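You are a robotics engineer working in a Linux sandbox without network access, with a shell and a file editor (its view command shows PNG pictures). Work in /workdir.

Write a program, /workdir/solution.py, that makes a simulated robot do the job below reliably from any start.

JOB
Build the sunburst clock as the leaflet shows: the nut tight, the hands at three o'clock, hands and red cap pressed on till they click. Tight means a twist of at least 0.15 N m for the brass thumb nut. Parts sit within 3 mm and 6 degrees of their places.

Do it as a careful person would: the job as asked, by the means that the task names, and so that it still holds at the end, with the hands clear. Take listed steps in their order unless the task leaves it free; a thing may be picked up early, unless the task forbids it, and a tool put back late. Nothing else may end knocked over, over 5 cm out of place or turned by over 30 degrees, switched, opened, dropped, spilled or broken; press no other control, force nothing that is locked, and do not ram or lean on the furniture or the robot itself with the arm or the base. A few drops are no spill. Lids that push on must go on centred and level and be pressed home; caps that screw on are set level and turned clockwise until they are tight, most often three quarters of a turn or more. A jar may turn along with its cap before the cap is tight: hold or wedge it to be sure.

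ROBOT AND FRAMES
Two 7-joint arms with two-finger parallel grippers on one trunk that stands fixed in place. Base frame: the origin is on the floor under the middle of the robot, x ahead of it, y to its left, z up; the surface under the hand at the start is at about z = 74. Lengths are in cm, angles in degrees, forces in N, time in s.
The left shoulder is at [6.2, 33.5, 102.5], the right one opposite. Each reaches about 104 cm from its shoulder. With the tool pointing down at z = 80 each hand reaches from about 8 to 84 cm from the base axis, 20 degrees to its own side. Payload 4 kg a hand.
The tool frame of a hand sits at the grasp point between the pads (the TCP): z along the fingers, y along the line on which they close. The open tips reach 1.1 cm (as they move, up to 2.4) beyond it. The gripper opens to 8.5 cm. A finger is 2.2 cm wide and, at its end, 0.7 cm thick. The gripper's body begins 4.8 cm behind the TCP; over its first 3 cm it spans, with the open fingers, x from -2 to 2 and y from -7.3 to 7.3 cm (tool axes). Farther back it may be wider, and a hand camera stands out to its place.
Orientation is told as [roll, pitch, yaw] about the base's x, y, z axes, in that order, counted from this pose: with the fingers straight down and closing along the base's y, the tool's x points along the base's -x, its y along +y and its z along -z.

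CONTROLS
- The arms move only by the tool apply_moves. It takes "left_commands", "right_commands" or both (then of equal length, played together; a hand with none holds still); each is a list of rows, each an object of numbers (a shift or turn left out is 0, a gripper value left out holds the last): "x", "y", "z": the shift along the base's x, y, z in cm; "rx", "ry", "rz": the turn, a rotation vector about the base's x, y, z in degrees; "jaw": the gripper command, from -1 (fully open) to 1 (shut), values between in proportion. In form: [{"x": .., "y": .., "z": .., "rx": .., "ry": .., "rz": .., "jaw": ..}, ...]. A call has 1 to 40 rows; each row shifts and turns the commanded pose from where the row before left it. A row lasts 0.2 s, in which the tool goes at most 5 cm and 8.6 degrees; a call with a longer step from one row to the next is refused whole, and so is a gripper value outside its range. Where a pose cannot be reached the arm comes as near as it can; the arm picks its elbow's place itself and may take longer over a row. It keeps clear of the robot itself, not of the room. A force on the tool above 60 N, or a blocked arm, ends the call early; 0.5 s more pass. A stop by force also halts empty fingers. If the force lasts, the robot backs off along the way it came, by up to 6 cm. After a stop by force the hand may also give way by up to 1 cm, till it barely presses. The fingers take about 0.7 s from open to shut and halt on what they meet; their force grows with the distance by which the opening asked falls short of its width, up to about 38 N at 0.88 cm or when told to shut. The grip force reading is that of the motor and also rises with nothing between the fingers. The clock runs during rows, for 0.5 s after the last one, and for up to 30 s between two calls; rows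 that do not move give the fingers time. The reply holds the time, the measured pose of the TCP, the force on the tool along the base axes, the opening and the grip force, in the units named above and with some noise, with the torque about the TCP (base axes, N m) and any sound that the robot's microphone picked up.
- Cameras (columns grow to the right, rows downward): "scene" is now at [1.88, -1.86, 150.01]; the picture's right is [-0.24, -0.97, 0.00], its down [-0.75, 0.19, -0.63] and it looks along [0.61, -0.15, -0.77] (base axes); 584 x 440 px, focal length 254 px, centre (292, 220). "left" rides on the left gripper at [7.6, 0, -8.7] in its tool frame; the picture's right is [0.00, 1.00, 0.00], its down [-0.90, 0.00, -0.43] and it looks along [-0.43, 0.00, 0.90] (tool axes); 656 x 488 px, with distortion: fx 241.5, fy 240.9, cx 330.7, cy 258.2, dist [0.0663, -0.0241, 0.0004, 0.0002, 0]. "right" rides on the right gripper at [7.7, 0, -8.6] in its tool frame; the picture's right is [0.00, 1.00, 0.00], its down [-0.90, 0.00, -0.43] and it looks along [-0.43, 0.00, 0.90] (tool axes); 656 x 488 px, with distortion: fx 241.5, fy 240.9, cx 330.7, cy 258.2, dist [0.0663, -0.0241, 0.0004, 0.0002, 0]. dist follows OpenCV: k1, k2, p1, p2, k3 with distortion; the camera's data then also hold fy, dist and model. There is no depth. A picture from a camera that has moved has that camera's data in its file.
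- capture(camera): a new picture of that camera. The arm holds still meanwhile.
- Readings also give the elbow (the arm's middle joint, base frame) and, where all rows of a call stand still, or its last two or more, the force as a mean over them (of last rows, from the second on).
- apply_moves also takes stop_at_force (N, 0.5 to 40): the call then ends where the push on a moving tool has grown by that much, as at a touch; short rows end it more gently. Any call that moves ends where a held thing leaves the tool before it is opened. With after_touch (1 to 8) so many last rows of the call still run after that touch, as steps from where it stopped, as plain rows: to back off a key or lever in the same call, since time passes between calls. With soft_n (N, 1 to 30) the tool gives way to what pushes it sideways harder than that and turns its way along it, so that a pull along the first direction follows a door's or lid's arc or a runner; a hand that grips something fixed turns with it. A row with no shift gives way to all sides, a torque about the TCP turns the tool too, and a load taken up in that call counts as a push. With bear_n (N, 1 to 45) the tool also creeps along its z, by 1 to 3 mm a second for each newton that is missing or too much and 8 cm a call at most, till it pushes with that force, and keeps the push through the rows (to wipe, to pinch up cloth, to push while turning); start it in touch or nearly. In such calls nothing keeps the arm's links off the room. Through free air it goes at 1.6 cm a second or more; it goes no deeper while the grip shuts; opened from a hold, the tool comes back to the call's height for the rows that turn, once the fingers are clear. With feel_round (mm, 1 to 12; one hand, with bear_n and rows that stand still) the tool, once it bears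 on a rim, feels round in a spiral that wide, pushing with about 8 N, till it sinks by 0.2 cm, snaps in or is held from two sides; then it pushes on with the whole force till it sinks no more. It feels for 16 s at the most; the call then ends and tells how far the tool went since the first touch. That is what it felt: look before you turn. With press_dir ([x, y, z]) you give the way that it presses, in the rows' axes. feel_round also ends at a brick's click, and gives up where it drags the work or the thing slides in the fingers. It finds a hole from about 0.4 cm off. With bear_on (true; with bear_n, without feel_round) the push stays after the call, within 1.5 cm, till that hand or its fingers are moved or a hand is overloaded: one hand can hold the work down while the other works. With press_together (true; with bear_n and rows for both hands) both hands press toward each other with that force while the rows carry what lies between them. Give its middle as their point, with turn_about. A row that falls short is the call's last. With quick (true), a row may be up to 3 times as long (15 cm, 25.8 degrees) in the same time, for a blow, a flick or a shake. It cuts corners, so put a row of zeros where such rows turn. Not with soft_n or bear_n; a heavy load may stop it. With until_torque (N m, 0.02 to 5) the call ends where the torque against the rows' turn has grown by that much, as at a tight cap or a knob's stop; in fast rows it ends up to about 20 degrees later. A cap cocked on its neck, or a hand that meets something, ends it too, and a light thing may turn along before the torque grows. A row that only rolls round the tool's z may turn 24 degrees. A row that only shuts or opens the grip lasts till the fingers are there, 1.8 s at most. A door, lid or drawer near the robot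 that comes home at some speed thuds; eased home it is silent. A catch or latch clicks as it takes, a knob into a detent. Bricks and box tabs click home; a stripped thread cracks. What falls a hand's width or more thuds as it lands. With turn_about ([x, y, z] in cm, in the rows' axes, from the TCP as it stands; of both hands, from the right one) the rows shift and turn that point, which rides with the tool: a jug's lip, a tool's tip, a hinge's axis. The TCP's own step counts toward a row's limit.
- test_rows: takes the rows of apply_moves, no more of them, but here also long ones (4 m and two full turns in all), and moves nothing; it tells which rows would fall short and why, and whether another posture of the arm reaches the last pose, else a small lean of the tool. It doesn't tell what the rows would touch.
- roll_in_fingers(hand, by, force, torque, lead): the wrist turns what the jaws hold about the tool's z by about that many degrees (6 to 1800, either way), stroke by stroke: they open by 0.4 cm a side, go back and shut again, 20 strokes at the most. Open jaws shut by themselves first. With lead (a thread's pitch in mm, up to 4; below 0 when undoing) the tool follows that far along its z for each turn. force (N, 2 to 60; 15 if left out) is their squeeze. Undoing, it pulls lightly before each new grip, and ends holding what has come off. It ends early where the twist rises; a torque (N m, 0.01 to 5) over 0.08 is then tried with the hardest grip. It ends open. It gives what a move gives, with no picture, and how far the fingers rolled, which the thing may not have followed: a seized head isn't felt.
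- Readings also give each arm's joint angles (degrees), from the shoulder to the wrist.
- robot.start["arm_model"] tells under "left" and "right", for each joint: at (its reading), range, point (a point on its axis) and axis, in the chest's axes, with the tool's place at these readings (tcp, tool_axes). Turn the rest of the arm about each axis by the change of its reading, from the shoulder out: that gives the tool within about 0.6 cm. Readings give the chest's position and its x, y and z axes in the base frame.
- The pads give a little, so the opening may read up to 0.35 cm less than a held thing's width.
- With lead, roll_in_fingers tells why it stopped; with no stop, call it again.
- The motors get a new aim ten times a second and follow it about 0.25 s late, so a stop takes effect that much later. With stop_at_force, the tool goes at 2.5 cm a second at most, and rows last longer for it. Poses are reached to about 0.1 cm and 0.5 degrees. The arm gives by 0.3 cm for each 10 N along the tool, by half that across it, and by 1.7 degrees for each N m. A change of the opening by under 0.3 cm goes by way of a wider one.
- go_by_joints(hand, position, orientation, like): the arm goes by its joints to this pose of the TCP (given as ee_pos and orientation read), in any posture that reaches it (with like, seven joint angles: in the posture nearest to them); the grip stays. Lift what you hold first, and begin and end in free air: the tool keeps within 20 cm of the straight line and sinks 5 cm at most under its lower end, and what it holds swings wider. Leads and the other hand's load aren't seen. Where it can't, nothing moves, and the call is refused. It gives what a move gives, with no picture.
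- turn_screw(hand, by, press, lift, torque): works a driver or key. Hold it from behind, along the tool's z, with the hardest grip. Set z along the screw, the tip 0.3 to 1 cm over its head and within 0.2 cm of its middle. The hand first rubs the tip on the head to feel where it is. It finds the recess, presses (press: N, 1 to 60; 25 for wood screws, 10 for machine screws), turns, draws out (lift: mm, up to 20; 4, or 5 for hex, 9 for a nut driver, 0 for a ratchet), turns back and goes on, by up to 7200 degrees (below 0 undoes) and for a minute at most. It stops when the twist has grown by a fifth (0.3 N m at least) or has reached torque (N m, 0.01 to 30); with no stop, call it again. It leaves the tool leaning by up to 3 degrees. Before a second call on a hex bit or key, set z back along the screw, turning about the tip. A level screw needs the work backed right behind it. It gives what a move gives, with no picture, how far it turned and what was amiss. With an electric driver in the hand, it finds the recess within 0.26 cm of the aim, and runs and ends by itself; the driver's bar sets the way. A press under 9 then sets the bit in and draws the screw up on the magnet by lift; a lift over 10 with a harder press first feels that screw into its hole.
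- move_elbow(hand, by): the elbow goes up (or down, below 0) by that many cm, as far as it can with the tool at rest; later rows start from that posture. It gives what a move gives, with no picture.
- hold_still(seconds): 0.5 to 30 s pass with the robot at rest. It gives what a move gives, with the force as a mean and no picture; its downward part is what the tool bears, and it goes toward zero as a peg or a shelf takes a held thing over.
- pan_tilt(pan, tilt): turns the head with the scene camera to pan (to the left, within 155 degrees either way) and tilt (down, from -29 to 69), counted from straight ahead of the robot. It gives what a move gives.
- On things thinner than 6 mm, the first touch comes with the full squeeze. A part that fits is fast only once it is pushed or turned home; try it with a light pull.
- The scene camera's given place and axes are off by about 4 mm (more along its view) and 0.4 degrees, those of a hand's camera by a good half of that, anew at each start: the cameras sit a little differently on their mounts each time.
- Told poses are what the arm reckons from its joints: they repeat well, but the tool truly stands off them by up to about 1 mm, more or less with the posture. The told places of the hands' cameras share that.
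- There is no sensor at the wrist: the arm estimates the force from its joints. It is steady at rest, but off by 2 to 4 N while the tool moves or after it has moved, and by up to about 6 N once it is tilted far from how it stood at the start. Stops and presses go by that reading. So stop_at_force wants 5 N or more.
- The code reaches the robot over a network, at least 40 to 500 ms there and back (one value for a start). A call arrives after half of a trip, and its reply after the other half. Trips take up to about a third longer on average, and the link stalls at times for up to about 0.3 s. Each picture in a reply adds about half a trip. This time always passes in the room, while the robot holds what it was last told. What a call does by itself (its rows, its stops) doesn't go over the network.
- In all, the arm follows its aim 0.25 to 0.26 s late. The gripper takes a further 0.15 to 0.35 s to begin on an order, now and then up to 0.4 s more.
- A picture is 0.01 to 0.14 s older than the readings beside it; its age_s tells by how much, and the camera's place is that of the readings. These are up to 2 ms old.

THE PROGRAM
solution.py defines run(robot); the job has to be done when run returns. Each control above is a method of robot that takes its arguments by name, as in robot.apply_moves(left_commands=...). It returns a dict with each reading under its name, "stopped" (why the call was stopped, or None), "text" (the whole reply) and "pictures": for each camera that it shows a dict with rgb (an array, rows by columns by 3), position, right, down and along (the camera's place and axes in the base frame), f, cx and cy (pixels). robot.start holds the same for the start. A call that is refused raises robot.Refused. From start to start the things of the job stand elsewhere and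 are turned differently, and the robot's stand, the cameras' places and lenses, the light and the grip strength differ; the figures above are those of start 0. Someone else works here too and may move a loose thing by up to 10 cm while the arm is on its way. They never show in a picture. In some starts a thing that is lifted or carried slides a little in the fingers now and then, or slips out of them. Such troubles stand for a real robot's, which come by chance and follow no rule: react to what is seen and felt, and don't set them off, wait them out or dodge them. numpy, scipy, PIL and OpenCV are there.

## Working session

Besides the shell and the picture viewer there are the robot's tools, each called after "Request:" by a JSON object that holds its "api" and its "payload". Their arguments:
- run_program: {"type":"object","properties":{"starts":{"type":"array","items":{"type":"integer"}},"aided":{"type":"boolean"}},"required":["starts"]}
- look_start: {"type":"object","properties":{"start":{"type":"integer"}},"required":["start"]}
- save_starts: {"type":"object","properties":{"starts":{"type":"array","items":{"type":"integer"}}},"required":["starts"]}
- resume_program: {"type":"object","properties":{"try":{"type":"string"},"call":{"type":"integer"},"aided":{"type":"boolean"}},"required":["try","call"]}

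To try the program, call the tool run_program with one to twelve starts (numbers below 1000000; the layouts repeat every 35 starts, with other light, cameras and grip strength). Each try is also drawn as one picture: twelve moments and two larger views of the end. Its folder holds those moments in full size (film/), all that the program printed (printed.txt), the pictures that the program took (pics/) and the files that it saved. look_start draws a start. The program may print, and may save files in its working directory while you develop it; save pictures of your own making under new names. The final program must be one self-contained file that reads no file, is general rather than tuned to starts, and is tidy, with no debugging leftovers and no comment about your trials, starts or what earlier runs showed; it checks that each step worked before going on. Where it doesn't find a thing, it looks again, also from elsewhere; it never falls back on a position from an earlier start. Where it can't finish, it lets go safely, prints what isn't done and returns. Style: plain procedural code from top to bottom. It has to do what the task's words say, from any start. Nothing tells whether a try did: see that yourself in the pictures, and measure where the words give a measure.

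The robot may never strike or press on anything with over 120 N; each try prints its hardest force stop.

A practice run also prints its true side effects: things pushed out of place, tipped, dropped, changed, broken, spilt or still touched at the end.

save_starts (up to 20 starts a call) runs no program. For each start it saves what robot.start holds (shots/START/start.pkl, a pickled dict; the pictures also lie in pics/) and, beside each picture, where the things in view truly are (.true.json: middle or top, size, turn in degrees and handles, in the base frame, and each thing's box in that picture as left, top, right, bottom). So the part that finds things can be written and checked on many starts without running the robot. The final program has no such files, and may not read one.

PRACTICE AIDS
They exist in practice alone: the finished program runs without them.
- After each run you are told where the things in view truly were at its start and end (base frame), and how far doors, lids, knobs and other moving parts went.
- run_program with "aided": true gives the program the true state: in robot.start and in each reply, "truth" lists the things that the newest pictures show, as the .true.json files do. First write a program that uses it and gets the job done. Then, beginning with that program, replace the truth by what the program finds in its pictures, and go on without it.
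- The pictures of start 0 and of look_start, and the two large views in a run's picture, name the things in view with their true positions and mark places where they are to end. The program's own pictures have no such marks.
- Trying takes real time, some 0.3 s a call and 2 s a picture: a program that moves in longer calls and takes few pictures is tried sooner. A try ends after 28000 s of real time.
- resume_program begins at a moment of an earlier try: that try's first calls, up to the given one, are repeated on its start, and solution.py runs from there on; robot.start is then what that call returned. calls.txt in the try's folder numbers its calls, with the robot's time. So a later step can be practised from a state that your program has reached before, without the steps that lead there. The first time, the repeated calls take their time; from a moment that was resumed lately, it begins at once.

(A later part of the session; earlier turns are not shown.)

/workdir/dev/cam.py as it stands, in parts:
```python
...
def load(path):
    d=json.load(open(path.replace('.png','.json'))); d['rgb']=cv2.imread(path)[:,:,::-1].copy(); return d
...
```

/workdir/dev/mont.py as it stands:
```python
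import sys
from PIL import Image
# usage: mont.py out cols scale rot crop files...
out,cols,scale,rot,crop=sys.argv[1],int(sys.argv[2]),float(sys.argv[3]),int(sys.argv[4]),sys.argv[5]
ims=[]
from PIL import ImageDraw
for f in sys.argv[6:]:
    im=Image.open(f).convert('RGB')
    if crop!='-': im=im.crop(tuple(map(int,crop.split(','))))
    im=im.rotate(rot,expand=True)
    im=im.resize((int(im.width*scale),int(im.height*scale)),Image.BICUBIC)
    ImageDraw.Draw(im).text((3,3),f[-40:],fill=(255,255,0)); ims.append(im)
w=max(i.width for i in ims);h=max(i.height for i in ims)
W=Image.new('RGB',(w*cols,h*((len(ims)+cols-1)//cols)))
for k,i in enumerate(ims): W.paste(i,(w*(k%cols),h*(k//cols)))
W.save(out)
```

View /workdir/dev/a.png

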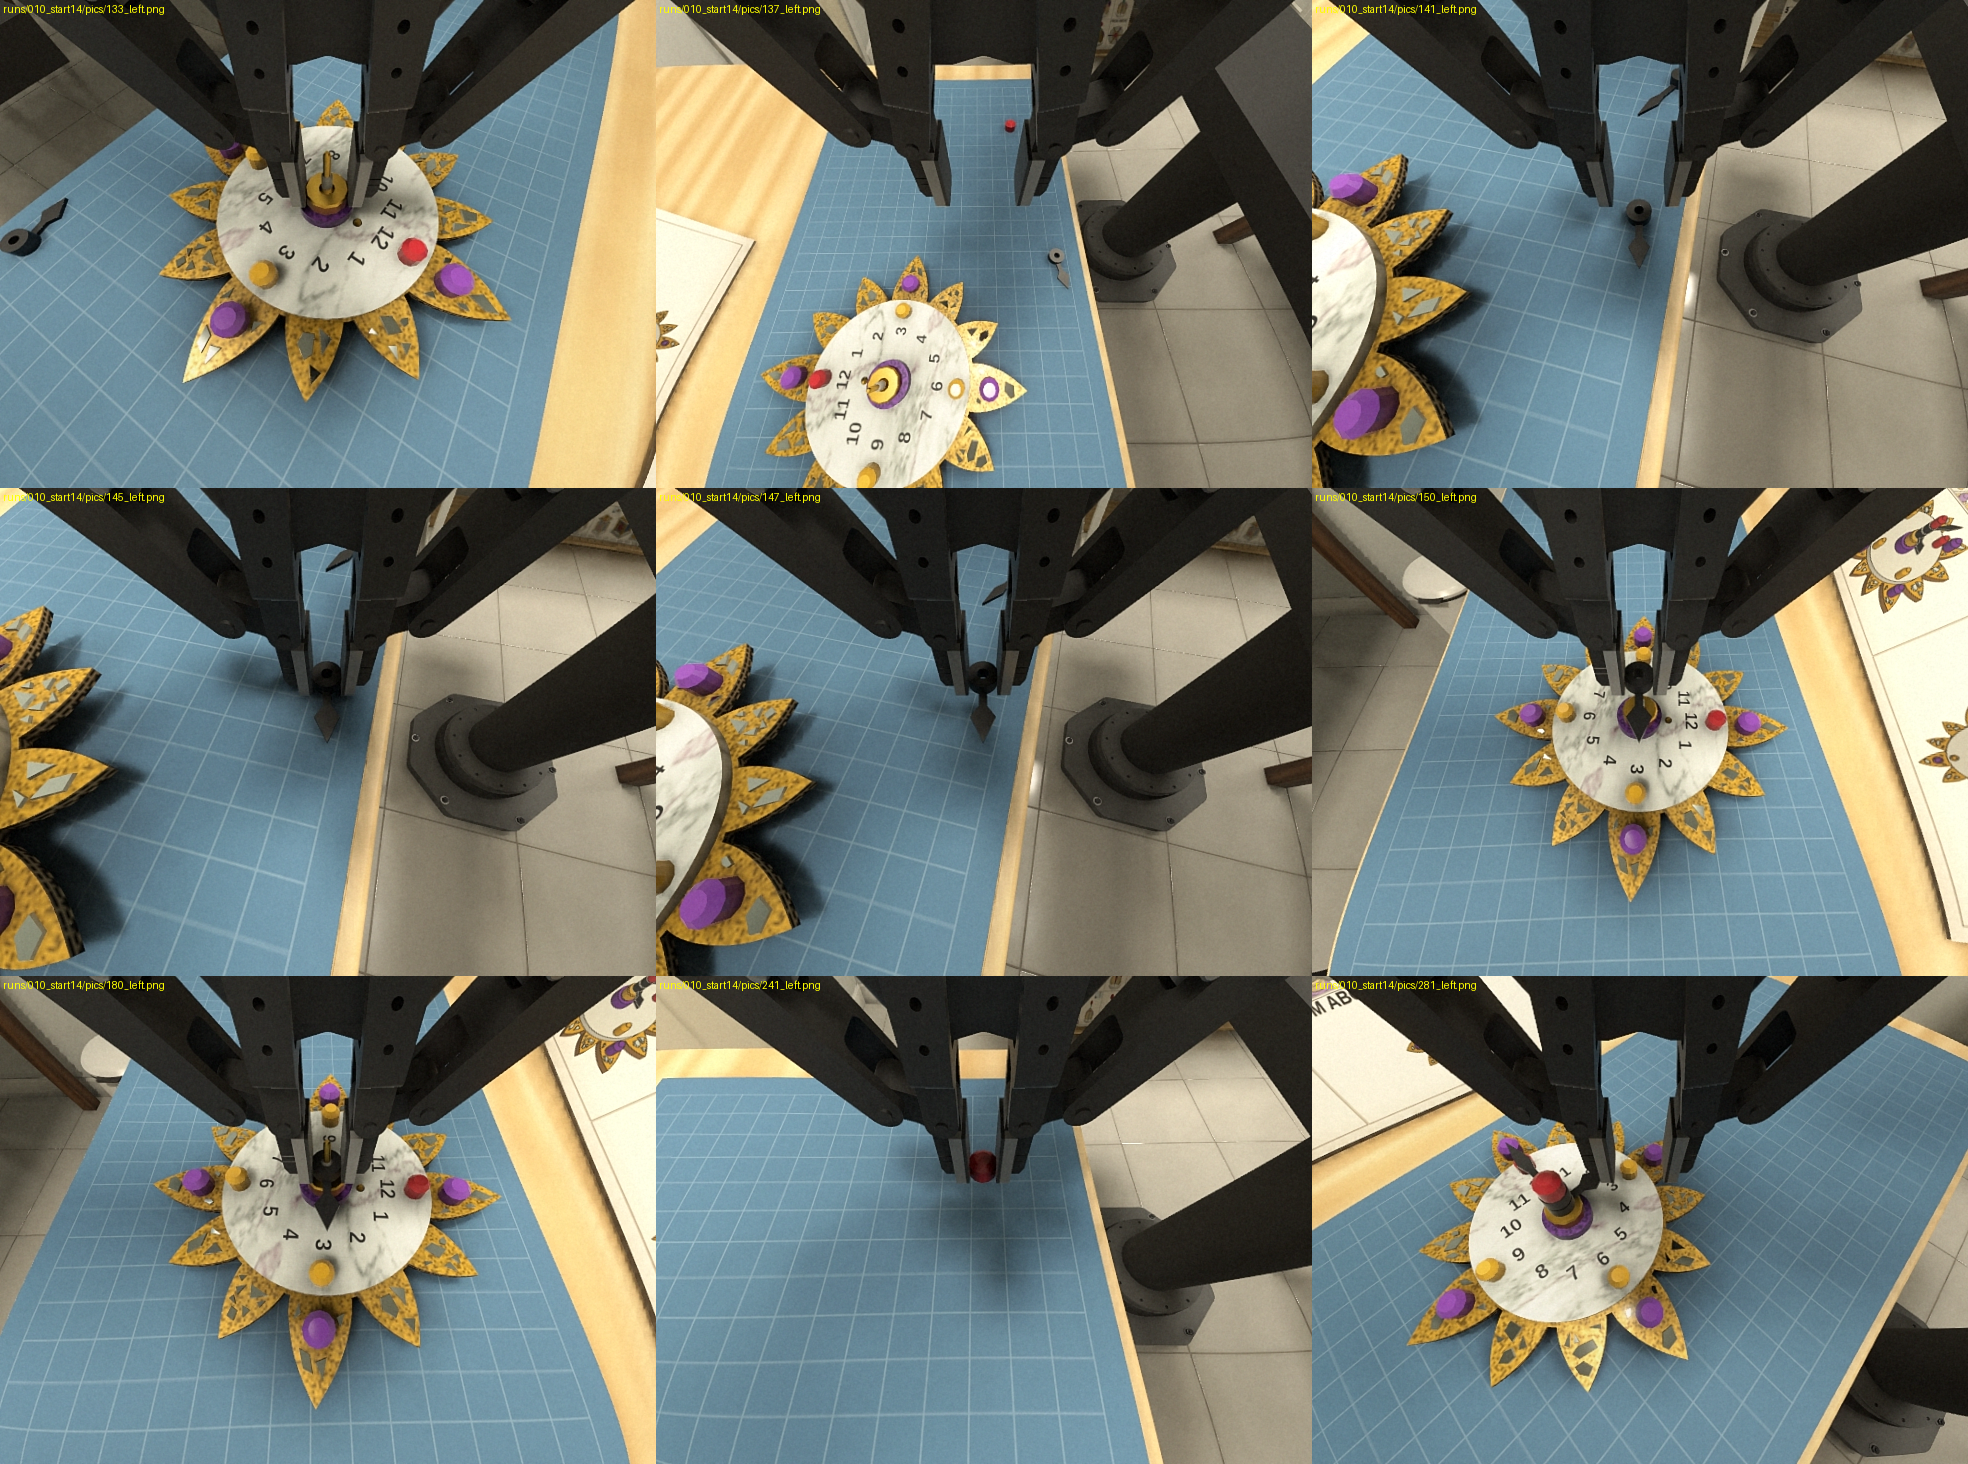

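View /workdir/dev/b.png

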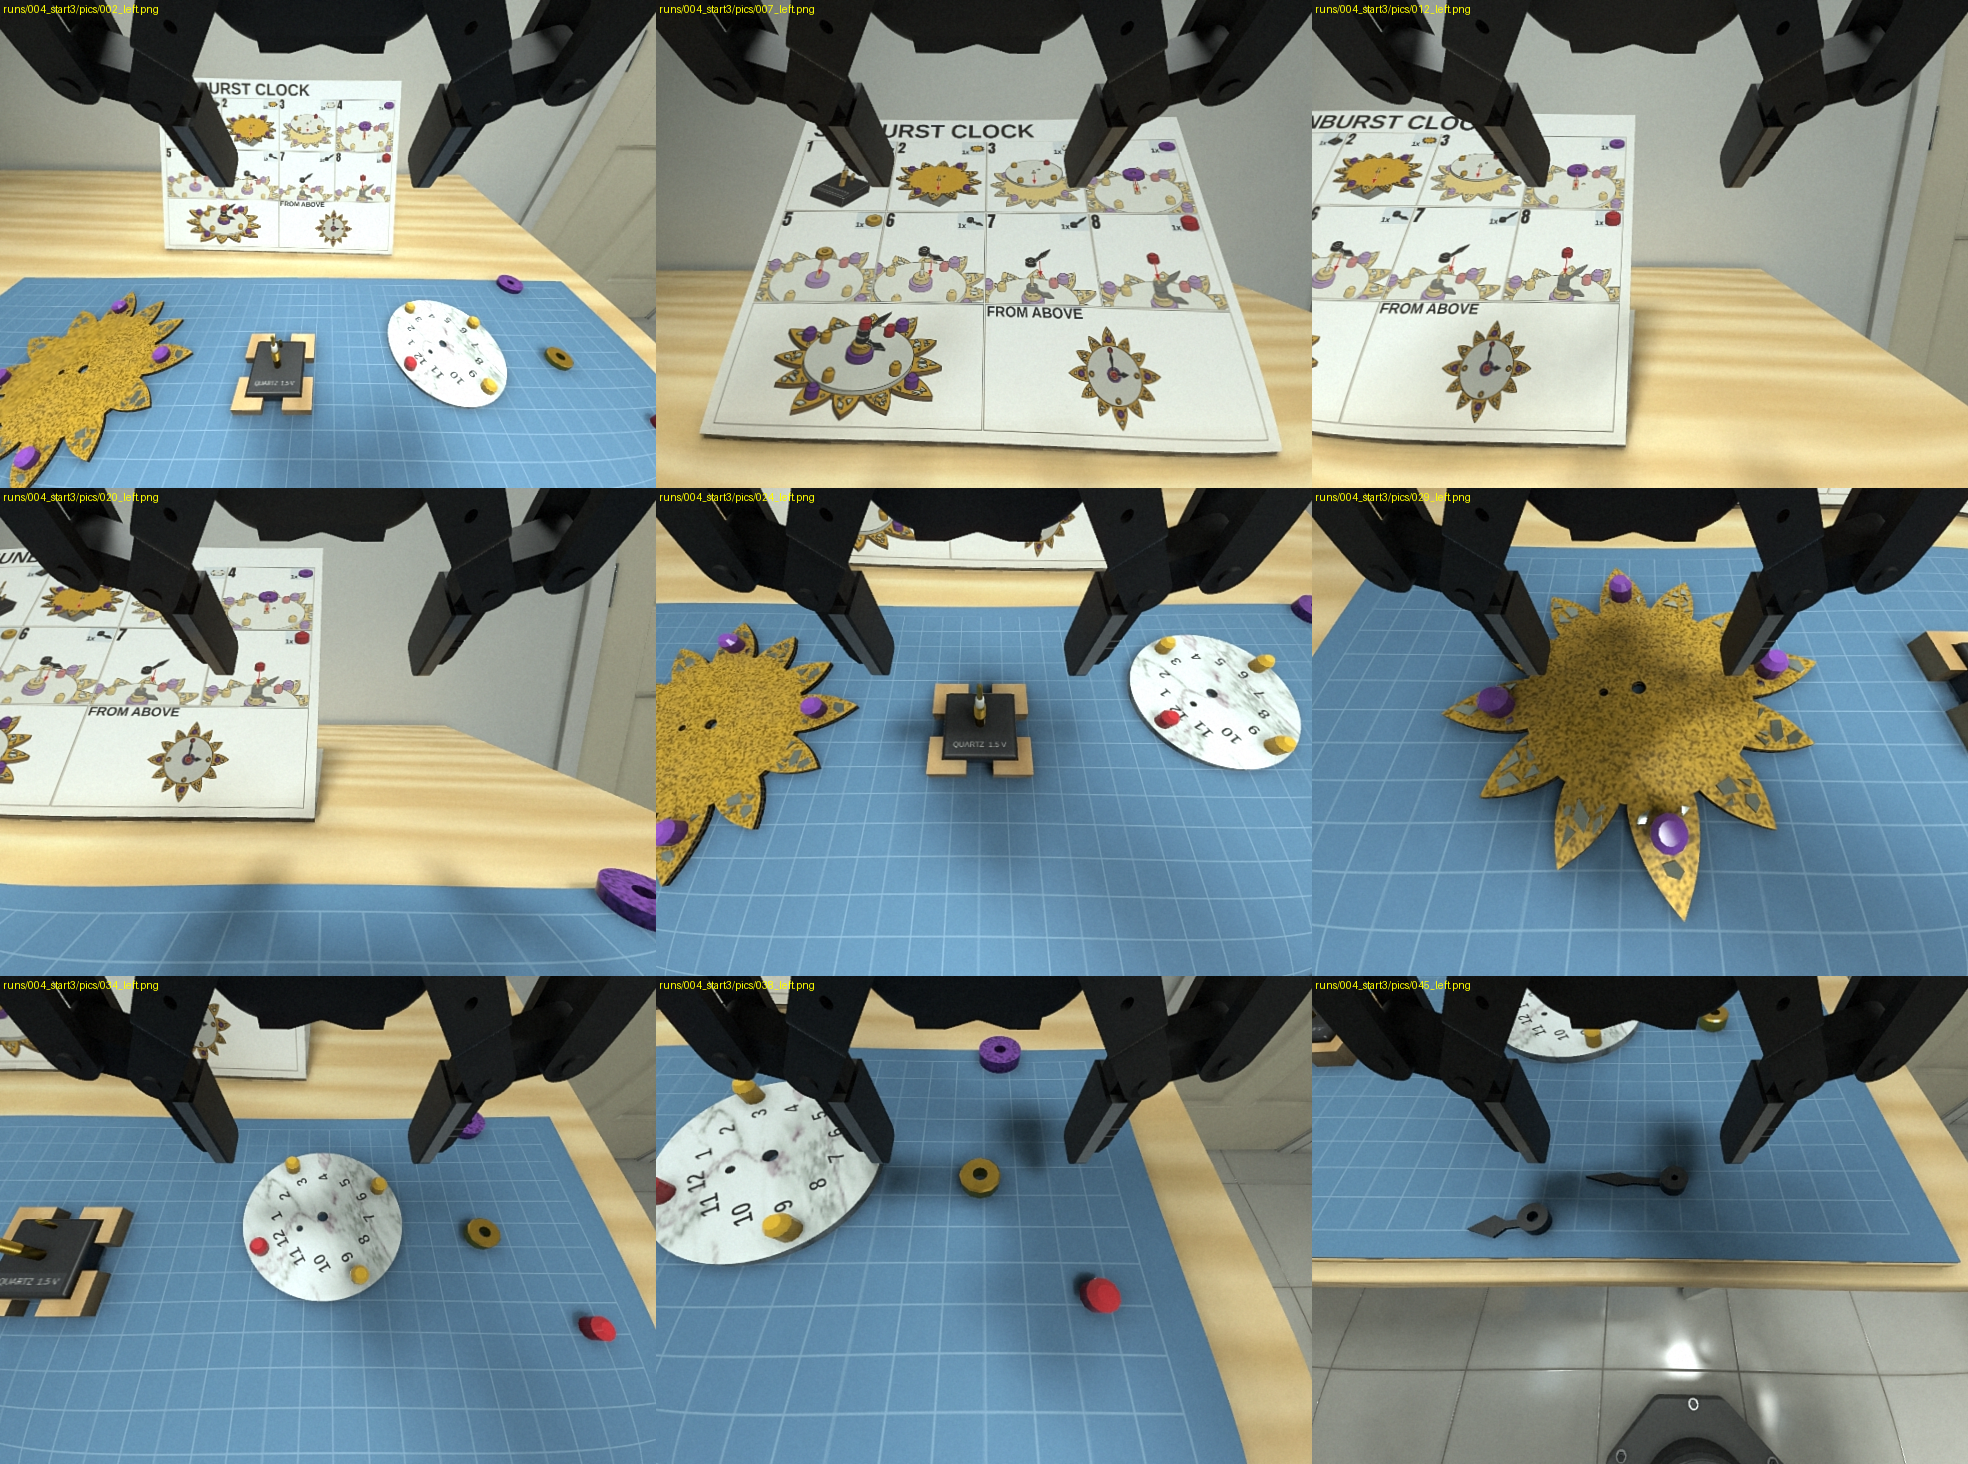

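```bash
cd /workdir; cat > dev/col.py <<'E'
import sys; sys.path.insert(0,'dev')
from cam import *
import pickle
import matplotlib; matplotlib.use('Agg')
E
python3 -c "import matplotlib; print(matplotlib.__version__)"; python3 - <<'E'
import pickle,numpy as np
d=pickle.load(open('/workdir/shots/0/start.pkl','rb'))
print(d.keys()); print({k:(v if k!='rgb' else v.shape) for k,v in d['pictures']['left'].items()}); print(d['arm_model']['right'])
for s in range(35):
    d=pickle.load(open(f'/workdir/shots/{s}/start.pkl','rb'))
    o=f'{s:2d}'
    for h,y in (('left',33.5),('right',-33.5)):
        p=np.array(d[h+'_ee_pos']); az=np.degrees(np.arctan2(p[1]-y,p[0]-6.2)); q=d[h+'_joint angles'][6]; yaw=d[h+'_orientation'][2]
        o+=f" {h[0]} {p.round(0)} {np.round(d[h+'_orientation'])} az {az:.0f} q7 {q:.0f} c {(q+(yaw-az)*(1 if h=='left' else -1)+360)%360-360:.0f}"
    if s%3==0: print(o)
E
python3 dev/mont.py dev/a.png 4 0.75 180 - $(for s in 0 1 2 3 4 5 6 7; do echo shots/$s/pics/000_left.png shots/$s/pics/000_right.png; done)
```

```text
dict_keys(['stopped', 'text', 't', 'left_ee_pos', 'left_orientation', 'left_force', 'left_moment', 'left_grip_width', 'left_gripper_force', 'left_joint angles', 'left_elbow', 'right_ee_pos', 'right_orientation', 'right_force', 'right_moment', 'right_grip_width', 'right_gripper_force', 'right_joint angles', 'right_elbow', 'chest position', 'chest axes', 'head pan, tilt', 'pictures', 'arm_model'])
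{'position': array([ 46.49,   5.53, 116.21]), 'right': array([ 0.0022,  1.    , -0.0016]), 'down': array([ 0.9035, -0.0013,  0.4286]), 'along': array([ 0.4286, -0.0024, -0.9035]), 'f': 241.5, 'cx': 330.7, 'cy': 258.2, 'fy': 240.9, 'dist': array([ 0.0663, -0.0241,  0.0004,  0.0002,  0.    ]), 'model': 'radial', 'age_s': 0.05, 'rgb': (488, 656, 3)}
{'at': [26.84, 40.67, 63.97, 77.83, -36.1, 83.13, -144.64], 'range': [[-175.0, 175.0], [-126.0, 126.0], [-175.0, 175.0], [2.0, 145.0], [-175.0, 175.0], [-117.0, 117.0], [-175.0, 175.0]], 'point': [[6.0, -33.0, -12.84], [6.24, -33.48, 0.0], [18.76, -27.86, 15.96], [31.26, -21.22, 31.54], [48.39, -32.76, 28.67], [56.98, -38.83, 27.41], [56.98, -38.83, 10.66]], 'axis': [[0.0, 0.0, 1.0], [-0.4515, 0.8923, 0.0], [-0.5815, -0.2942, -0.7585], [0.41, 0.6993, -0.5856], [-0.8095, 0.5748, 0.1197], [0.5789, 0.8154, -0.0007], [0.0004, 0.0006, 1.0]], 'slides': [False, False, False, False, False, False, False], 'tcp': [56.97, -38.83, -3.54], 'tool_axes': [[-1.0, 0.0001, 0.0004], [0.0001, 1.0, -0.0006], [-0.0004, -0.0006, -1.0]]}
 0 l [ 54.   5. 107.] [-0.  0.  0.] az -30 q7 143 c -187 r [ 57. -39.  99.] [0. 0. 0.] az -6 q7 -145 c -151
 3 l [ 43.  46. 106.] [ 0.  0. -0.] az 19 q7 -152 c -171 r [ 51. -49. 104.] [-0. -0.  0.] az -19 q7 -140 c -160
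 6 l [ 54.   6. 110.] [0. 0. 0.] az -30 q7 146 c -184 r [ 45. -50. 108.] [ 0. -0.  0.] az -22 q7 -144 c -166
 9 l [ 38.   2. 105.] [ 0.  0. -0.] az -45 q7 128 c -187 r [ 57. -41. 100.] [ 0. -0. -0.] az -9 q7 -143 c -152
12 l [ 45.  10. 104.] [0. 0. 0.] az -32 q7 138 c -190 r [ 50. -31. 106.] [ 0.  0. -0.] az 4 q7 144 c -212
15 l [ 37.   5. 103.] [-0.  0.  0.] az -43 q7 134 c -184 r [ 45. -31. 104.] [ 0. -0.  0.] az 4 q7 138 c -218
18 l [ 46.   6. 110.] [0. 0. 0.] az -35 q7 142 c -183 r [ 53. -53. 102.] [0. 0. 0.] az -22 q7 -139 c -161
21 l [ 37.   3. 103.] [ 0.  0. -0.] az -44 q7 137 c -179 r [ 45. -44. 109.] [-0. -0.  0.] az -15 q7 -143 c -158
24 l [ 53.  11. 100.] [0. 0. 0.] az -26 q7 139 c -196 r [ 50. -45. 102.] [0. 0. 0.] az -15 q7 -144 c -159
27 l [ 46.   6. 100.] [0. 0. 0.] az -35 q7 137 c -188 r [ 53. -40. 100.] [0. 0. 0.] az -8 q7 -142 c -150
30 l [ 42.  47. 107.] [ 0. -0.  0.] az 21 q7 -144 c -165 r [ 50. -51. 100.] [0. 0. 0.] az -21 q7 -139 c -160
33 l [ 48.  58. 101.] [0. 0. 0.] az 30 q7 -136 c -166 r [ 51. -48.  99.] [-0.  0.  0.] az -18 q7 -139 c -157Traceback (most recent call last):
  File "<string>", line 1, in <module>
    import matplotlib; print(matplotlib.__version__)
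    ^^^^^^^^^^^^^^^^^
ModuleNotFoundError: No module named 'matplotlib'
```

View /workdir/dev/a.png

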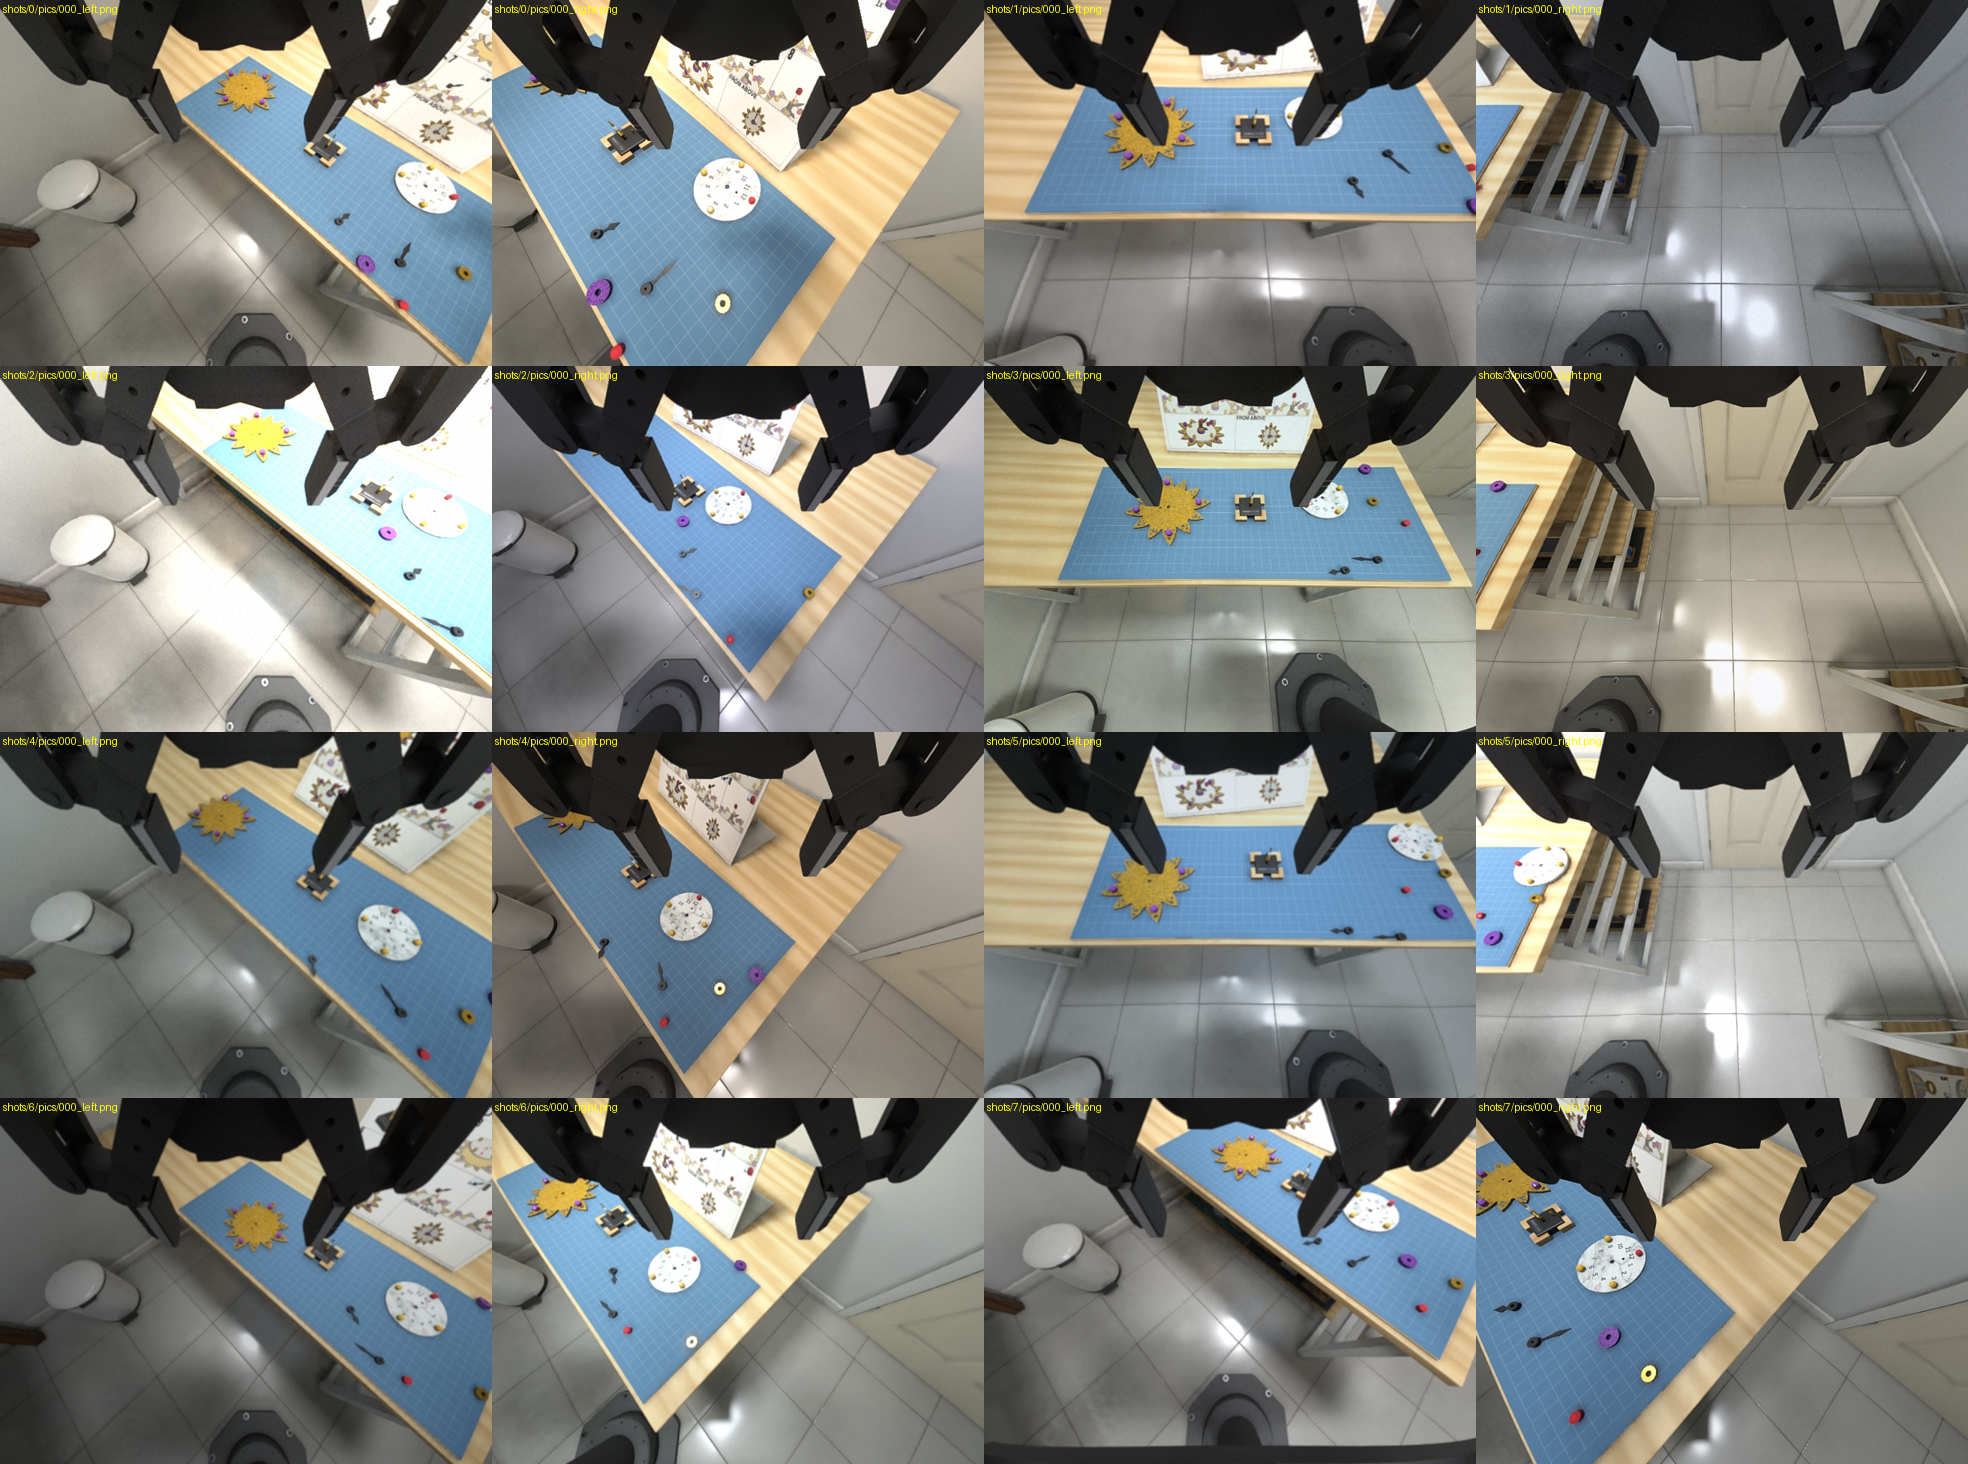

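```bash
cd /workdir; ls runs/010_start14 runs/010_start14/pics | head -20; cat > dev/collect.py <<'E'
import numpy as np, cv2, pickle
from types import SimpleNamespace
from scipy.spatial.transform import Rotation as Rot
DOWN = np.diag([-1.0, 1.0, -1.0])
SHOULDER = {"left": np.array([6.2, 33.5, 102.5]), "right": np.array([6.2, -33.5, 102.5])}
SIDE = {"left": -1, "right": 1}
S = SimpleNamespace()
LOG=[]
def wrap(a, centre=0.0): return (a - centre + 180) % 360 - 180 + centre
def turn(v): return Rot.from_rotvec(v, degrees=True).as_matrix()
def pose(R, p):
    T = np.eye(4); T[:3,:3], T[:3,3] = R, p; return T
def tool_axes(lean, yaw): return turn([lean[0], lean[1], 0]) @ turn([0, 0, yaw]) @ DOWN
def lean_and_yaw(R):
    z = R[:,2]; axis = np.array([z[1], -z[0]]); n = np.linalg.norm(axis)
    lean = axis / max(n, 1e-9) * np.degrees(np.arctan2(n, -z[2]))
    U = turn([*lean, 0]).T @ R @ DOWN
    return lean, np.degrees(np.arctan2(U[1,0], U[0,0]))
def told(hand):
    r = S.last
    return pose(Rot.from_euler('xyz', r[hand+'_orientation'], degrees=True).as_matrix() @ DOWN, r[hand+'_ee_pos'])
def posture(hand, T):
    w = T[:3,3] - 30.95*T[:3,2] - SHOULDER[hand]; d = np.linalg.norm(w)
    az = np.degrees(np.arctan2(w[1], w[0])); lean, yaw = lean_and_yaw(T[:3,:3])
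    roll = wrap(SIDE[hand]*(yaw-az), 157.5)
    slope = np.arcsin(w[2]/d) - np.arccos(np.clip((d*d + 31.4**2 - 42.1**2)/(2*d*31.4), -1, 1))
    fore = np.array([np.cos(slope)*np.cos(np.radians(az)), np.cos(slope)*np.sin(np.radians(az)), np.sin(slope)])
    return d, az, roll, np.degrees(np.arccos(fore @ T[:3,2]))
def move(hand, T, step=4.5, width=None, **limits):
    A = S.aim[hand]
    l0,_ = lean_and_yaw(A[:3,:3]); l1,_ = lean_and_yaw(T[:3,:3])
    _,az0,r0,_ = posture(hand, A); d1,az1,r1,b1 = posture(hand, T)
    y0 = az0 + SIDE[hand]*wrap(r0, S.last[hand+'_joint angles'][6] + 175); y1 = az1 + SIDE[hand]*r1
    n = max(1, int(np.ceil(max(np.linalg.norm(T[:3,3]-A[:3,3])/step, (np.linalg.norm(l1-l0)+abs(y1-y0))/8.3))))
    R, p, rows = A[:3,:3], A[:3,3], []
    for t in np.arange(1, n+1)/n:
        w = np.round(Rot.from_matrix(tool_axes(l0+t*(l1-l0), y0+t*(y1-y0)) @ R.T).as_rotvec(degrees=True), 2)
        d = np.round(A[:3,3] + t*(T[:3,3]-A[:3,3]) - p, 2)
        R, p = turn(w) @ R, p + d
        rows.append(dict(zip(('x','y','z','rx','ry','rz'), map(float, np.r_[d,w]))))
        if width is not None: rows[-1]['jaw'] = 1 - width/4.25
    S.aim[hand] = pose(R, p)
    for i in range(0, n, 40):
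        S.last = S.robot.apply_moves(**{hand+'_commands': rows[i:i+40]}, **limits)
        if S.last['stopped']: print('STOP', S.last['stopped']); S.aim[hand] = told(hand); break
    M = told(hand); e = np.linalg.norm(M[:3,3]-T[:3,3]); a = np.degrees(Rot.from_matrix(M[:3,:3]@T[:3,:3].T).magnitude())
    q = S.last[hand+'_joint angles']
    LOG.append(('move', hand, T, M, q, S.last[hand+'_elbow'], (d1,az1,r1,b1), S.last['t']))
    if e > 0.4 or a > 1.5:
        print('SHORT', hand, T[:3,3].round(1), 'e %.1f a %.1f' % (e,a), 'd %.0f az %.0f roll %.0f bend %.0f' % (d1,az1,r1,b1), q); S.aim[hand] = M
def viewpoint(hand, P, roll, offset):
    u = P[:2]-SHOULDER[hand][:2]; az = np.degrees(np.arctan2(u[1],u[0])); u = u/np.linalg.norm(u)
    for a in range(0, 65, 5):
        R = tool_axes([a*u[1], -a*u[0]], az + SIDE[hand]*roll); p = P - R @ offset; p[2] = max(p[2], 85.5)
        T = pose(R, p)
        if posture(hand, T)[0] < 71: break
    return T
def snap(hand, tag):
    r = S.robot.capture(camera=hand); p = dict(r['pictures'][hand]); p['rgb'] = cv2.imencode('.png', p['rgb'])[1]
    LOG.append(('pic', hand, tag, p, told(hand), r.get('truth'), S.last[hand+'_grip_width']))
    for t in r.get('truth', []): S.truth[t['name']] = t
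def park(hand):
    P = SHOULDER[hand] + [30, -SIDE[hand]*15, 2]
    move(hand, pose(tool_axes([0,0], SIDE[hand]*60), P))
def run(robot):
    S.robot, S.last = robot, robot.start
    S.aim = {h: told(h) for h in SIDE}; S.truth = {t['name']: t for t in robot.start['truth']}
    B = S.truth['blue project board']; RB = turn([0,0,B['yaw']]); b = lambda x,y,z=74.8: np.r_[(np.array(B['centre']) + RB @ [x,y,0])[:2], z]
    M = b(0,2); main = min(SIDE, key=lambda h: np.linalg.norm(M-SHOULDER[h])); other = 'left' if main=='right' else 'right'
    park(other)
    for roll in (60,150,240):
        move(main, viewpoint(main, b(0,-1), roll, np.array([0,0,14.])), width=8.5); snap(main, 'cal')
    for x in (28,-26):
        move(main, viewpoint(main, b(x,0), 180, np.array([6,0,22.]))); snap(main, 'survey')
    for name in ['gold sunburst','marble clock face','purple spacer ring','brass thumb nut','short hour hand','long minute hand','red shaft cap'][::-1]:
        if name not in S.truth: print('no', name); continue
        P = np.array(S.truth[name]['centre']); h = main
        if np.linalg.norm((P-SHOULDER[main])[:2]) > 86 and np.linalg.norm(P-SHOULDER[other]) < np.linalg.norm(P-SHOULDER[main])+5:
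            h = other; park(main)
        for roll in (225,135):
            off = np.array([5,0,14.]) if 'sun' in name else np.array([3,0,11.]) if 'face' in name else np.array([1.5,0,9.])
            move(h, viewpoint(h, P, roll, off), width=8.5); snap(h, name)
        if h != main: park(h)
    pickle.dump(LOG, open('log.pkl','wb')); print('t', S.last['t'])
E
cp dev/collect.py solution.py
```

```text
runs/010_start14:
calls.txt
film
film.png
pics
printed.txt
solution.py

runs/010_start14/pics:
133_left.json
133_left.png
137_left.json
137_left.png
141_left.json
141_left.png
145_left.json
145_left.png
147_left.json
147_left.png
150_left.json
```

Request:
{"api": "run_program", "payload": {"starts": [2,1,4,26], "aided": true}}

```text
start 2: the program ran to its end; ended at 80 s after 41 calls; force stops 0; side effects: none; picture: runs/011_start2/film.png
truly, at the start (base frame, cm): gold sunburst middle [95.0, 10.4, 75.7], turned 4.0 degrees; marble clock face middle [68.1, -27.9, 75.7], turned -139.0 degrees; purple spacer ring middle [62.6, -16.1, 75.2], turned 119.0 degrees; brass thumb nut middle [44.3, -46.1, 75.2], turned 112.0 degrees; short hour hand middle [53.9, -18.4, 75.2], turned -64.0 degrees; long minute hand middle [44.7, -19.4, 75.2], turned -26.0 degrees; red shaft cap middle [35.3, -28.9, 75.4], turned -57.0 degrees; clock movement middle [72.5, -15.9, 78.3], turned -135.0 degrees; blue project board middle [71.1, -14.5, 75.0], turned -135.0 degrees
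truly, at the end (base frame, cm): gold sunburst middle [95.0, 10.4, 75.7], turned 4.0 degrees; marble clock face middle [68.1, -27.9, 75.7], turned -139.0 degrees; purple spacer ring middle [62.6, -16.1, 75.2], turned 119.0 degrees; brass thumb nut middle [44.3, -46.1, 75.2], turned 112.0 degrees; short hour hand middle [53.9, -18.4, 75.2], turned -64.0 degrees; long minute hand middle [44.7, -19.4, 75.2], turned -26.0 degrees; red shaft cap middle [35.3, -28.9, 75.4], turned -57.0 degrees
t 80.0

start 1: the program ran to its end; ended at 60 s after 39 calls; force stops 0; side effects: none; picture: runs/011_start1/film.png
truly, at the start (base frame, cm): gold sunburst middle [67.8, 73.0, 75.7], turned 69.0 degrees; marble clock face middle [71.5, 35.8, 75.7], turned -88.0 degrees; purple spacer ring middle [50.2, 10.8, 75.2], turned -103.0 degrees; brass thumb nut middle [62.7, 10.7, 75.2], turned 51.0 degrees; short hour hand middle [53.9, 30.9, 75.2], turned -161.0 degrees; long minute hand middle [59.5, 21.5, 75.2], turned 122.0 degrees; red shaft cap middle [58.3, 7.2, 74.9], turned -17.0 degrees; blue project board middle [65.5, 50.0, 75.0], turned -90.0 degrees; clock movement middle [67.5, 50.0, 78.3], turned -90.0 degrees
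truly, at the end (base frame, cm): gold sunburst middle [67.8, 73.0, 75.7], turned 69.0 degrees; marble clock face middle [71.5, 35.8, 75.7], turned -88.0 degrees; purple spacer ring middle [50.2, 10.8, 75.2], turned -103.0 degrees; brass thumb nut middle [62.7, 10.7, 75.2], turned 51.0 degrees; short hour hand middle [53.9, 30.9, 75.2], turned -161.0 degrees; long minute hand middle [59.5, 21.5, 75.2], turned 122.0 degrees; clock movement middle [67.5, 50.0, 78.3], turned -90.0 degrees; blue project board middle [65.5, 50.0, 75.0], turned -90.0 degrees; clock leaflet middle [97.0, 42.3, 87.3], turned -84.0 degrees
t 60.2

start 4: the program ran to its end; ended at 87 s after 41 calls; force stops 0; side effects: none; picture: runs/011_start4/film.png
truly, at the start (base frame, cm): gold sunburst middle [97.2, 10.2, 75.7], turned 84.0 degrees; marble clock face middle [59.6, -29.5, 75.7], turned -120.0 degrees; purple spacer ring middle [45.7, -46.1, 75.2], turned 178.0 degrees; brass thumb nut middle [43.1, -38.3, 75.2], turned 44.0 degrees; short hour hand middle [51.7, -11.6, 75.2], turned 177.0 degrees; long minute hand middle [45.9, -25.6, 75.2], turned -69.0 degrees; red shaft cap middle [37.5, -27.9, 75.4], turned -7.0 degrees; blue project board middle [71.1, -14.5, 75.0], turned -135.0 degrees; clock movement middle [72.5, -15.9, 78.3], turned -135.0 degrees
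truly, at the end (base frame, cm): gold sunburst middle [97.2, 10.2, 75.7], turned 84.0 degrees; marble clock face middle [59.6, -29.5, 75.7], turned -120.0 degrees; purple spacer ring middle [45.7, -46.1, 75.2], turned 178.0 degrees; brass thumb nut middle [43.1, -38.3, 75.2], turned 44.0 degrees; short hour hand middle [51.7, -11.6, 75.2], turned 177.0 degrees; long minute hand middle [45.9, -25.6, 75.2], turned -69.0 degrees; red shaft cap middle [37.5, -27.9, 75.4], turned -7.0 degrees
t 86.7

start 26: the program ran to its end; ended at 63 s after 39 calls; force stops 0; side effects: none; picture: runs/011_start26/film.png
truly, at the start (base frame, cm): gold sunburst middle [62.7, 61.0, 75.7], turned 59.0 degrees; marble clock face middle [68.8, 23.4, 75.7], turned -139.0 degrees; purple spacer ring middle [54.6, -2.8, 74.9], turned 113.0 degrees; brass thumb nut middle [70.4, -2.9, 74.9], turned -50.0 degrees; short hour hand middle [55.7, 16.9, 75.2], turned 90.0 degrees; long minute hand middle [51.0, 13.2, 75.2], turned 37.0 degrees; red shaft cap middle [51.5, 3.5, 75.4], turned 43.0 degrees; clock movement middle [62.5, 40.0, 78.3], turned -90.0 degrees; blue project board middle [60.5, 40.0, 75.0], turned -90.0 degrees
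truly, at the end (base frame, cm): gold sunburst middle [62.7, 61.0, 75.7], turned 59.0 degrees; marble clock face middle [68.8, 23.4, 75.7], turned -139.0 degrees; purple spacer ring middle [54.6, -2.8, 74.9], turned 113.0 degrees; brass thumb nut middle [70.4, -2.9, 74.9], turned -50.0 degrees; short hour hand middle [55.7, 16.9, 75.2], turned 90.0 degrees; long minute hand middle [51.0, 13.2, 75.2], turned 37.0 degrees; red shaft cap middle [51.5, 3.5, 75.4], turned 43.0 degrees; clock movement middle [62.5, 40.0, 78.3], turned -90.0 degrees; blue project board middle [60.5, 40.0, 75.0], turned -90.0 degrees; clock leaflet middle [89.8, 34.3, 87.3], turned -91.0 degrees
t 62.4
```

```bash
cd /workdir; python3 - <<'E'
import pickle,numpy as np
for s in (2,1):
    L=pickle.load(open(f'runs/011_start{s}/log.pkl','rb'))
    print(s)
    for e in L:
        if e[0]=='move':
            _,h,T,M,q,el,(d,az,r,b),t=e
            print(h[0],T[:3,3].round(0),'d %.0f az %.0f roll %.0f bend %.0f | q6 %.0f q7 %.0f c %.0f lean %.0f'%(d,az,r,b,q[5],q[6],q[6]-r,np.degrees(np.arccos(-T[2,2]))),np.round(el))
E
python3 dev/mont.py dev/a.png 5 0.6 180 - $(ls runs/011_start2/pics/*_{left,right}.png | sort | tail -n +3)
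```

```text
2
l [ 36.  48. 104.] d 47 az 27 roll 87 bend 73 | q6 73 q7 -90 c -177 lean 0 [ 10.  34. 144.]
r [ 70. -14.  89.] d 69 az 17 roll 60 bend 82 | q6 82 q7 -118 c -178 lean 0 [ 41. -23. 124.]
r [ 70. -14.  89.] d 69 az 17 roll 150 bend 82 | q6 83 q7 -34 c -184 lean 0 [ 42. -26. 124.]
r [ 70. -14.  89.] d 69 az 17 roll 240 bend 82 | q6 84 q7 52 c -188 lean 0 [ 42. -28. 123.]
r [ 45. -34.  97.] d 47 az -1 roll 180 bend 61 | q6 61 q7 -4 c -184 lean 0 [ 17. -36. 143.]
r [77. -2. 93.] d 70 az 24 roll 180 bend 67 | q6 69 q7 -4 c -184 lean 20 [ 41. -21. 123.]
r [ 34. -30.  86.] d 32 az 7 roll 227 bend 32 | q6 34 q7 30 c -197 lean 0 [ 18. -38. 142.]
r [ 34. -28.  86.] d 32 az 11 roll 133 bend 32 | q6 32 q7 -49 c -182 lean 0 [ 18. -33. 143.]
r [ 44. -21.  86.] d 42 az 19 roll 227 bend 41 | q6 45 q7 24 c -202 lean 0 [ 27. -36. 139.]
r [ 43. -19.  86.] d 42 az 22 roll 133 bend 41 | q6 42 q7 -51 c -184 lean 0 [ 25. -29. 140.]
r [ 53. -20.  86.] d 51 az 16 roll 226 bend 50 | q6 54 q7 26 c -200 lean 0 [ 33. -35. 135.]
r [ 53. -18.  86.] d 51 az 19 roll 134 bend 50 | q6 50 q7 -50 c -183 lean 0 [ 30. -28. 136.]
r [ 43. -47.  86.] d 41 az -20 roll 227 bend 41 | q6 45 q7 22 c -205 lean 0 [ 21. -49. 138.]
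r [ 44. -45.  86.] d 41 az -17 roll 133 bend 41 | q6 42 q7 -53 c -187 lean 0 [ 23. -42. 140.]
r [ 62. -17.  86.] d 60 az 16 roll 226 bend 61 | q6 68 q7 24 c -202 lean 0 [ 39. -36. 128.]
r [ 61. -15.  86.] d 60 az 18 roll 134 bend 61 | q6 63 q7 -56 c -190 lean 0 [ 37. -29. 131.]
r [ 66. -30.  87.] d 62 az 3 roll 227 bend 66 | q6 71 q7 28 c -199 lean 0 [ 39. -42. 127.]
r [ 66. -26.  87.] d 62 az 7 roll 133 bend 66 | q6 67 q7 -56 c -189 lean 0 [ 38. -34. 130.]
r [ 36. -48. 104.] d 47 az -27 roll 87 bend 73 | q6 74 q7 -92 c -179 lean 0 [  9. -35. 144.]
l [87. 16. 87.] d 71 az -12 roll 228 bend 57 | q6 58 q7 43 c -185 lean 25 [ 45.  29. 119.]
l [85.  9. 87.] d 71 az -17 roll 132 bend 57 | q6 57 q7 -50 c -182 lean 25 [ 43.  23. 119.]
l [ 36.  48. 104.] d 47 az 27 roll 87 bend 73 | q6 73 q7 -91 c -177 lean 0 [ 10.  34. 144.]
1
r [ 36. -48. 104.] d 47 az -27 roll 87 bend 73 | q6 74 q7 -86 c -173 lean 0 [ 11. -32. 144.]
l [64. 50. 89.] d 63 az 16 roll 60 bend 69 | q6 72 q7 -109 c -169 lean 0 [ 38.  37. 130.]
l [64. 50. 89.] d 63 az 16 roll 150 bend 69 | q6 70 q7 -28 c -178 lean nan [ 36.  42. 130.]
l [64. 50. 89.] d 63 az 16 roll 240 bend 69 | q6 71 q7 51 c -189 lean 0 [ 35.  47. 130.]
l [60. 23. 97.] d 60 az -11 roll 180 bend 73 | q6 73 q7 -5 c -185 lean 0 [ 31.  32. 137.]
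l [59. 71. 96.] d 67 az 36 roll 180 bend 78 | q6 79 q7 1 c -179 lean 5 [ 31.  52. 130.]
l [58.  9. 86.] d 59 az -26 roll 226 bend 60 | q6 63 q7 32 c -194 lean 0 [ 36.  27. 131.]
l [57.  7. 86.] d 59 az -28 roll 134 bend 60 | q6 61 q7 -48 c -181 lean 0 [ 33.  20. 132.]
l [59. 23. 86.] d 55 az -12 roll 226 bend 56 | q6 58 q7 33 c -193 lean 0 [ 35.  35. 133.]
l [58. 21. 86.] d 55 az -14 roll 134 bend 56 | q6 56 q7 -45 c -179 lean 0 [ 33.  27. 134.]
l [53. 32. 86.] d 49 az -2 roll 226 bend 48 | q6 50 q7 32 c -194 lean 0 [ 30.  39. 137.]
l [53. 30. 86.] d 49 az -4 roll 134 bend 48 | q6 48 q7 -43 c -177 lean nan [ 29.  31. 137.]
l [62. 12. 86.] d 61 az -21 roll 226 bend 64 | q6 66 q7 34 c -192 lean 0 [ 38.  28. 129.]
l [61. 10. 86.] d 61 az -23 roll 134 bend 64 | q6 64 q7 -47 c -181 lean 0 [ 36.  22. 130.]
l [50. 12. 86.] d 50 az -26 roll 226 bend 50 | q6 53 q7 28 c -198 lean 0 [ 32.  30. 135.]
l [49. 10. 86.] d 50 az -29 roll 134 bend 50 | q6 50 q7 -48 c -181 lean 0 [ 28.  23. 137.]
l [69. 38. 87.] d 65 az 4 roll 227 bend 71 | q6 73 q7 39 c -188 lean 0 [ 40.  40. 127.]
l [69. 34. 87.] d 65 az 0 roll 133 bend 71 | q6 71 q7 -46 c -179 lean 0 [ 40.  34. 128.]
l [62. 73. 89.] d 68 az 36 roll 228 bend 74 | q6 76 q7 43 c -185 lean 5 [ 33.  56. 125.]
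l [66. 67. 89.] d 68 az 30 roll 132 bend 74 | q6 75 q7 -46 c -178 lean 5 [ 37.  50. 126.]<stdin>:8: RuntimeWarning: invalid value encountered in arccos
```

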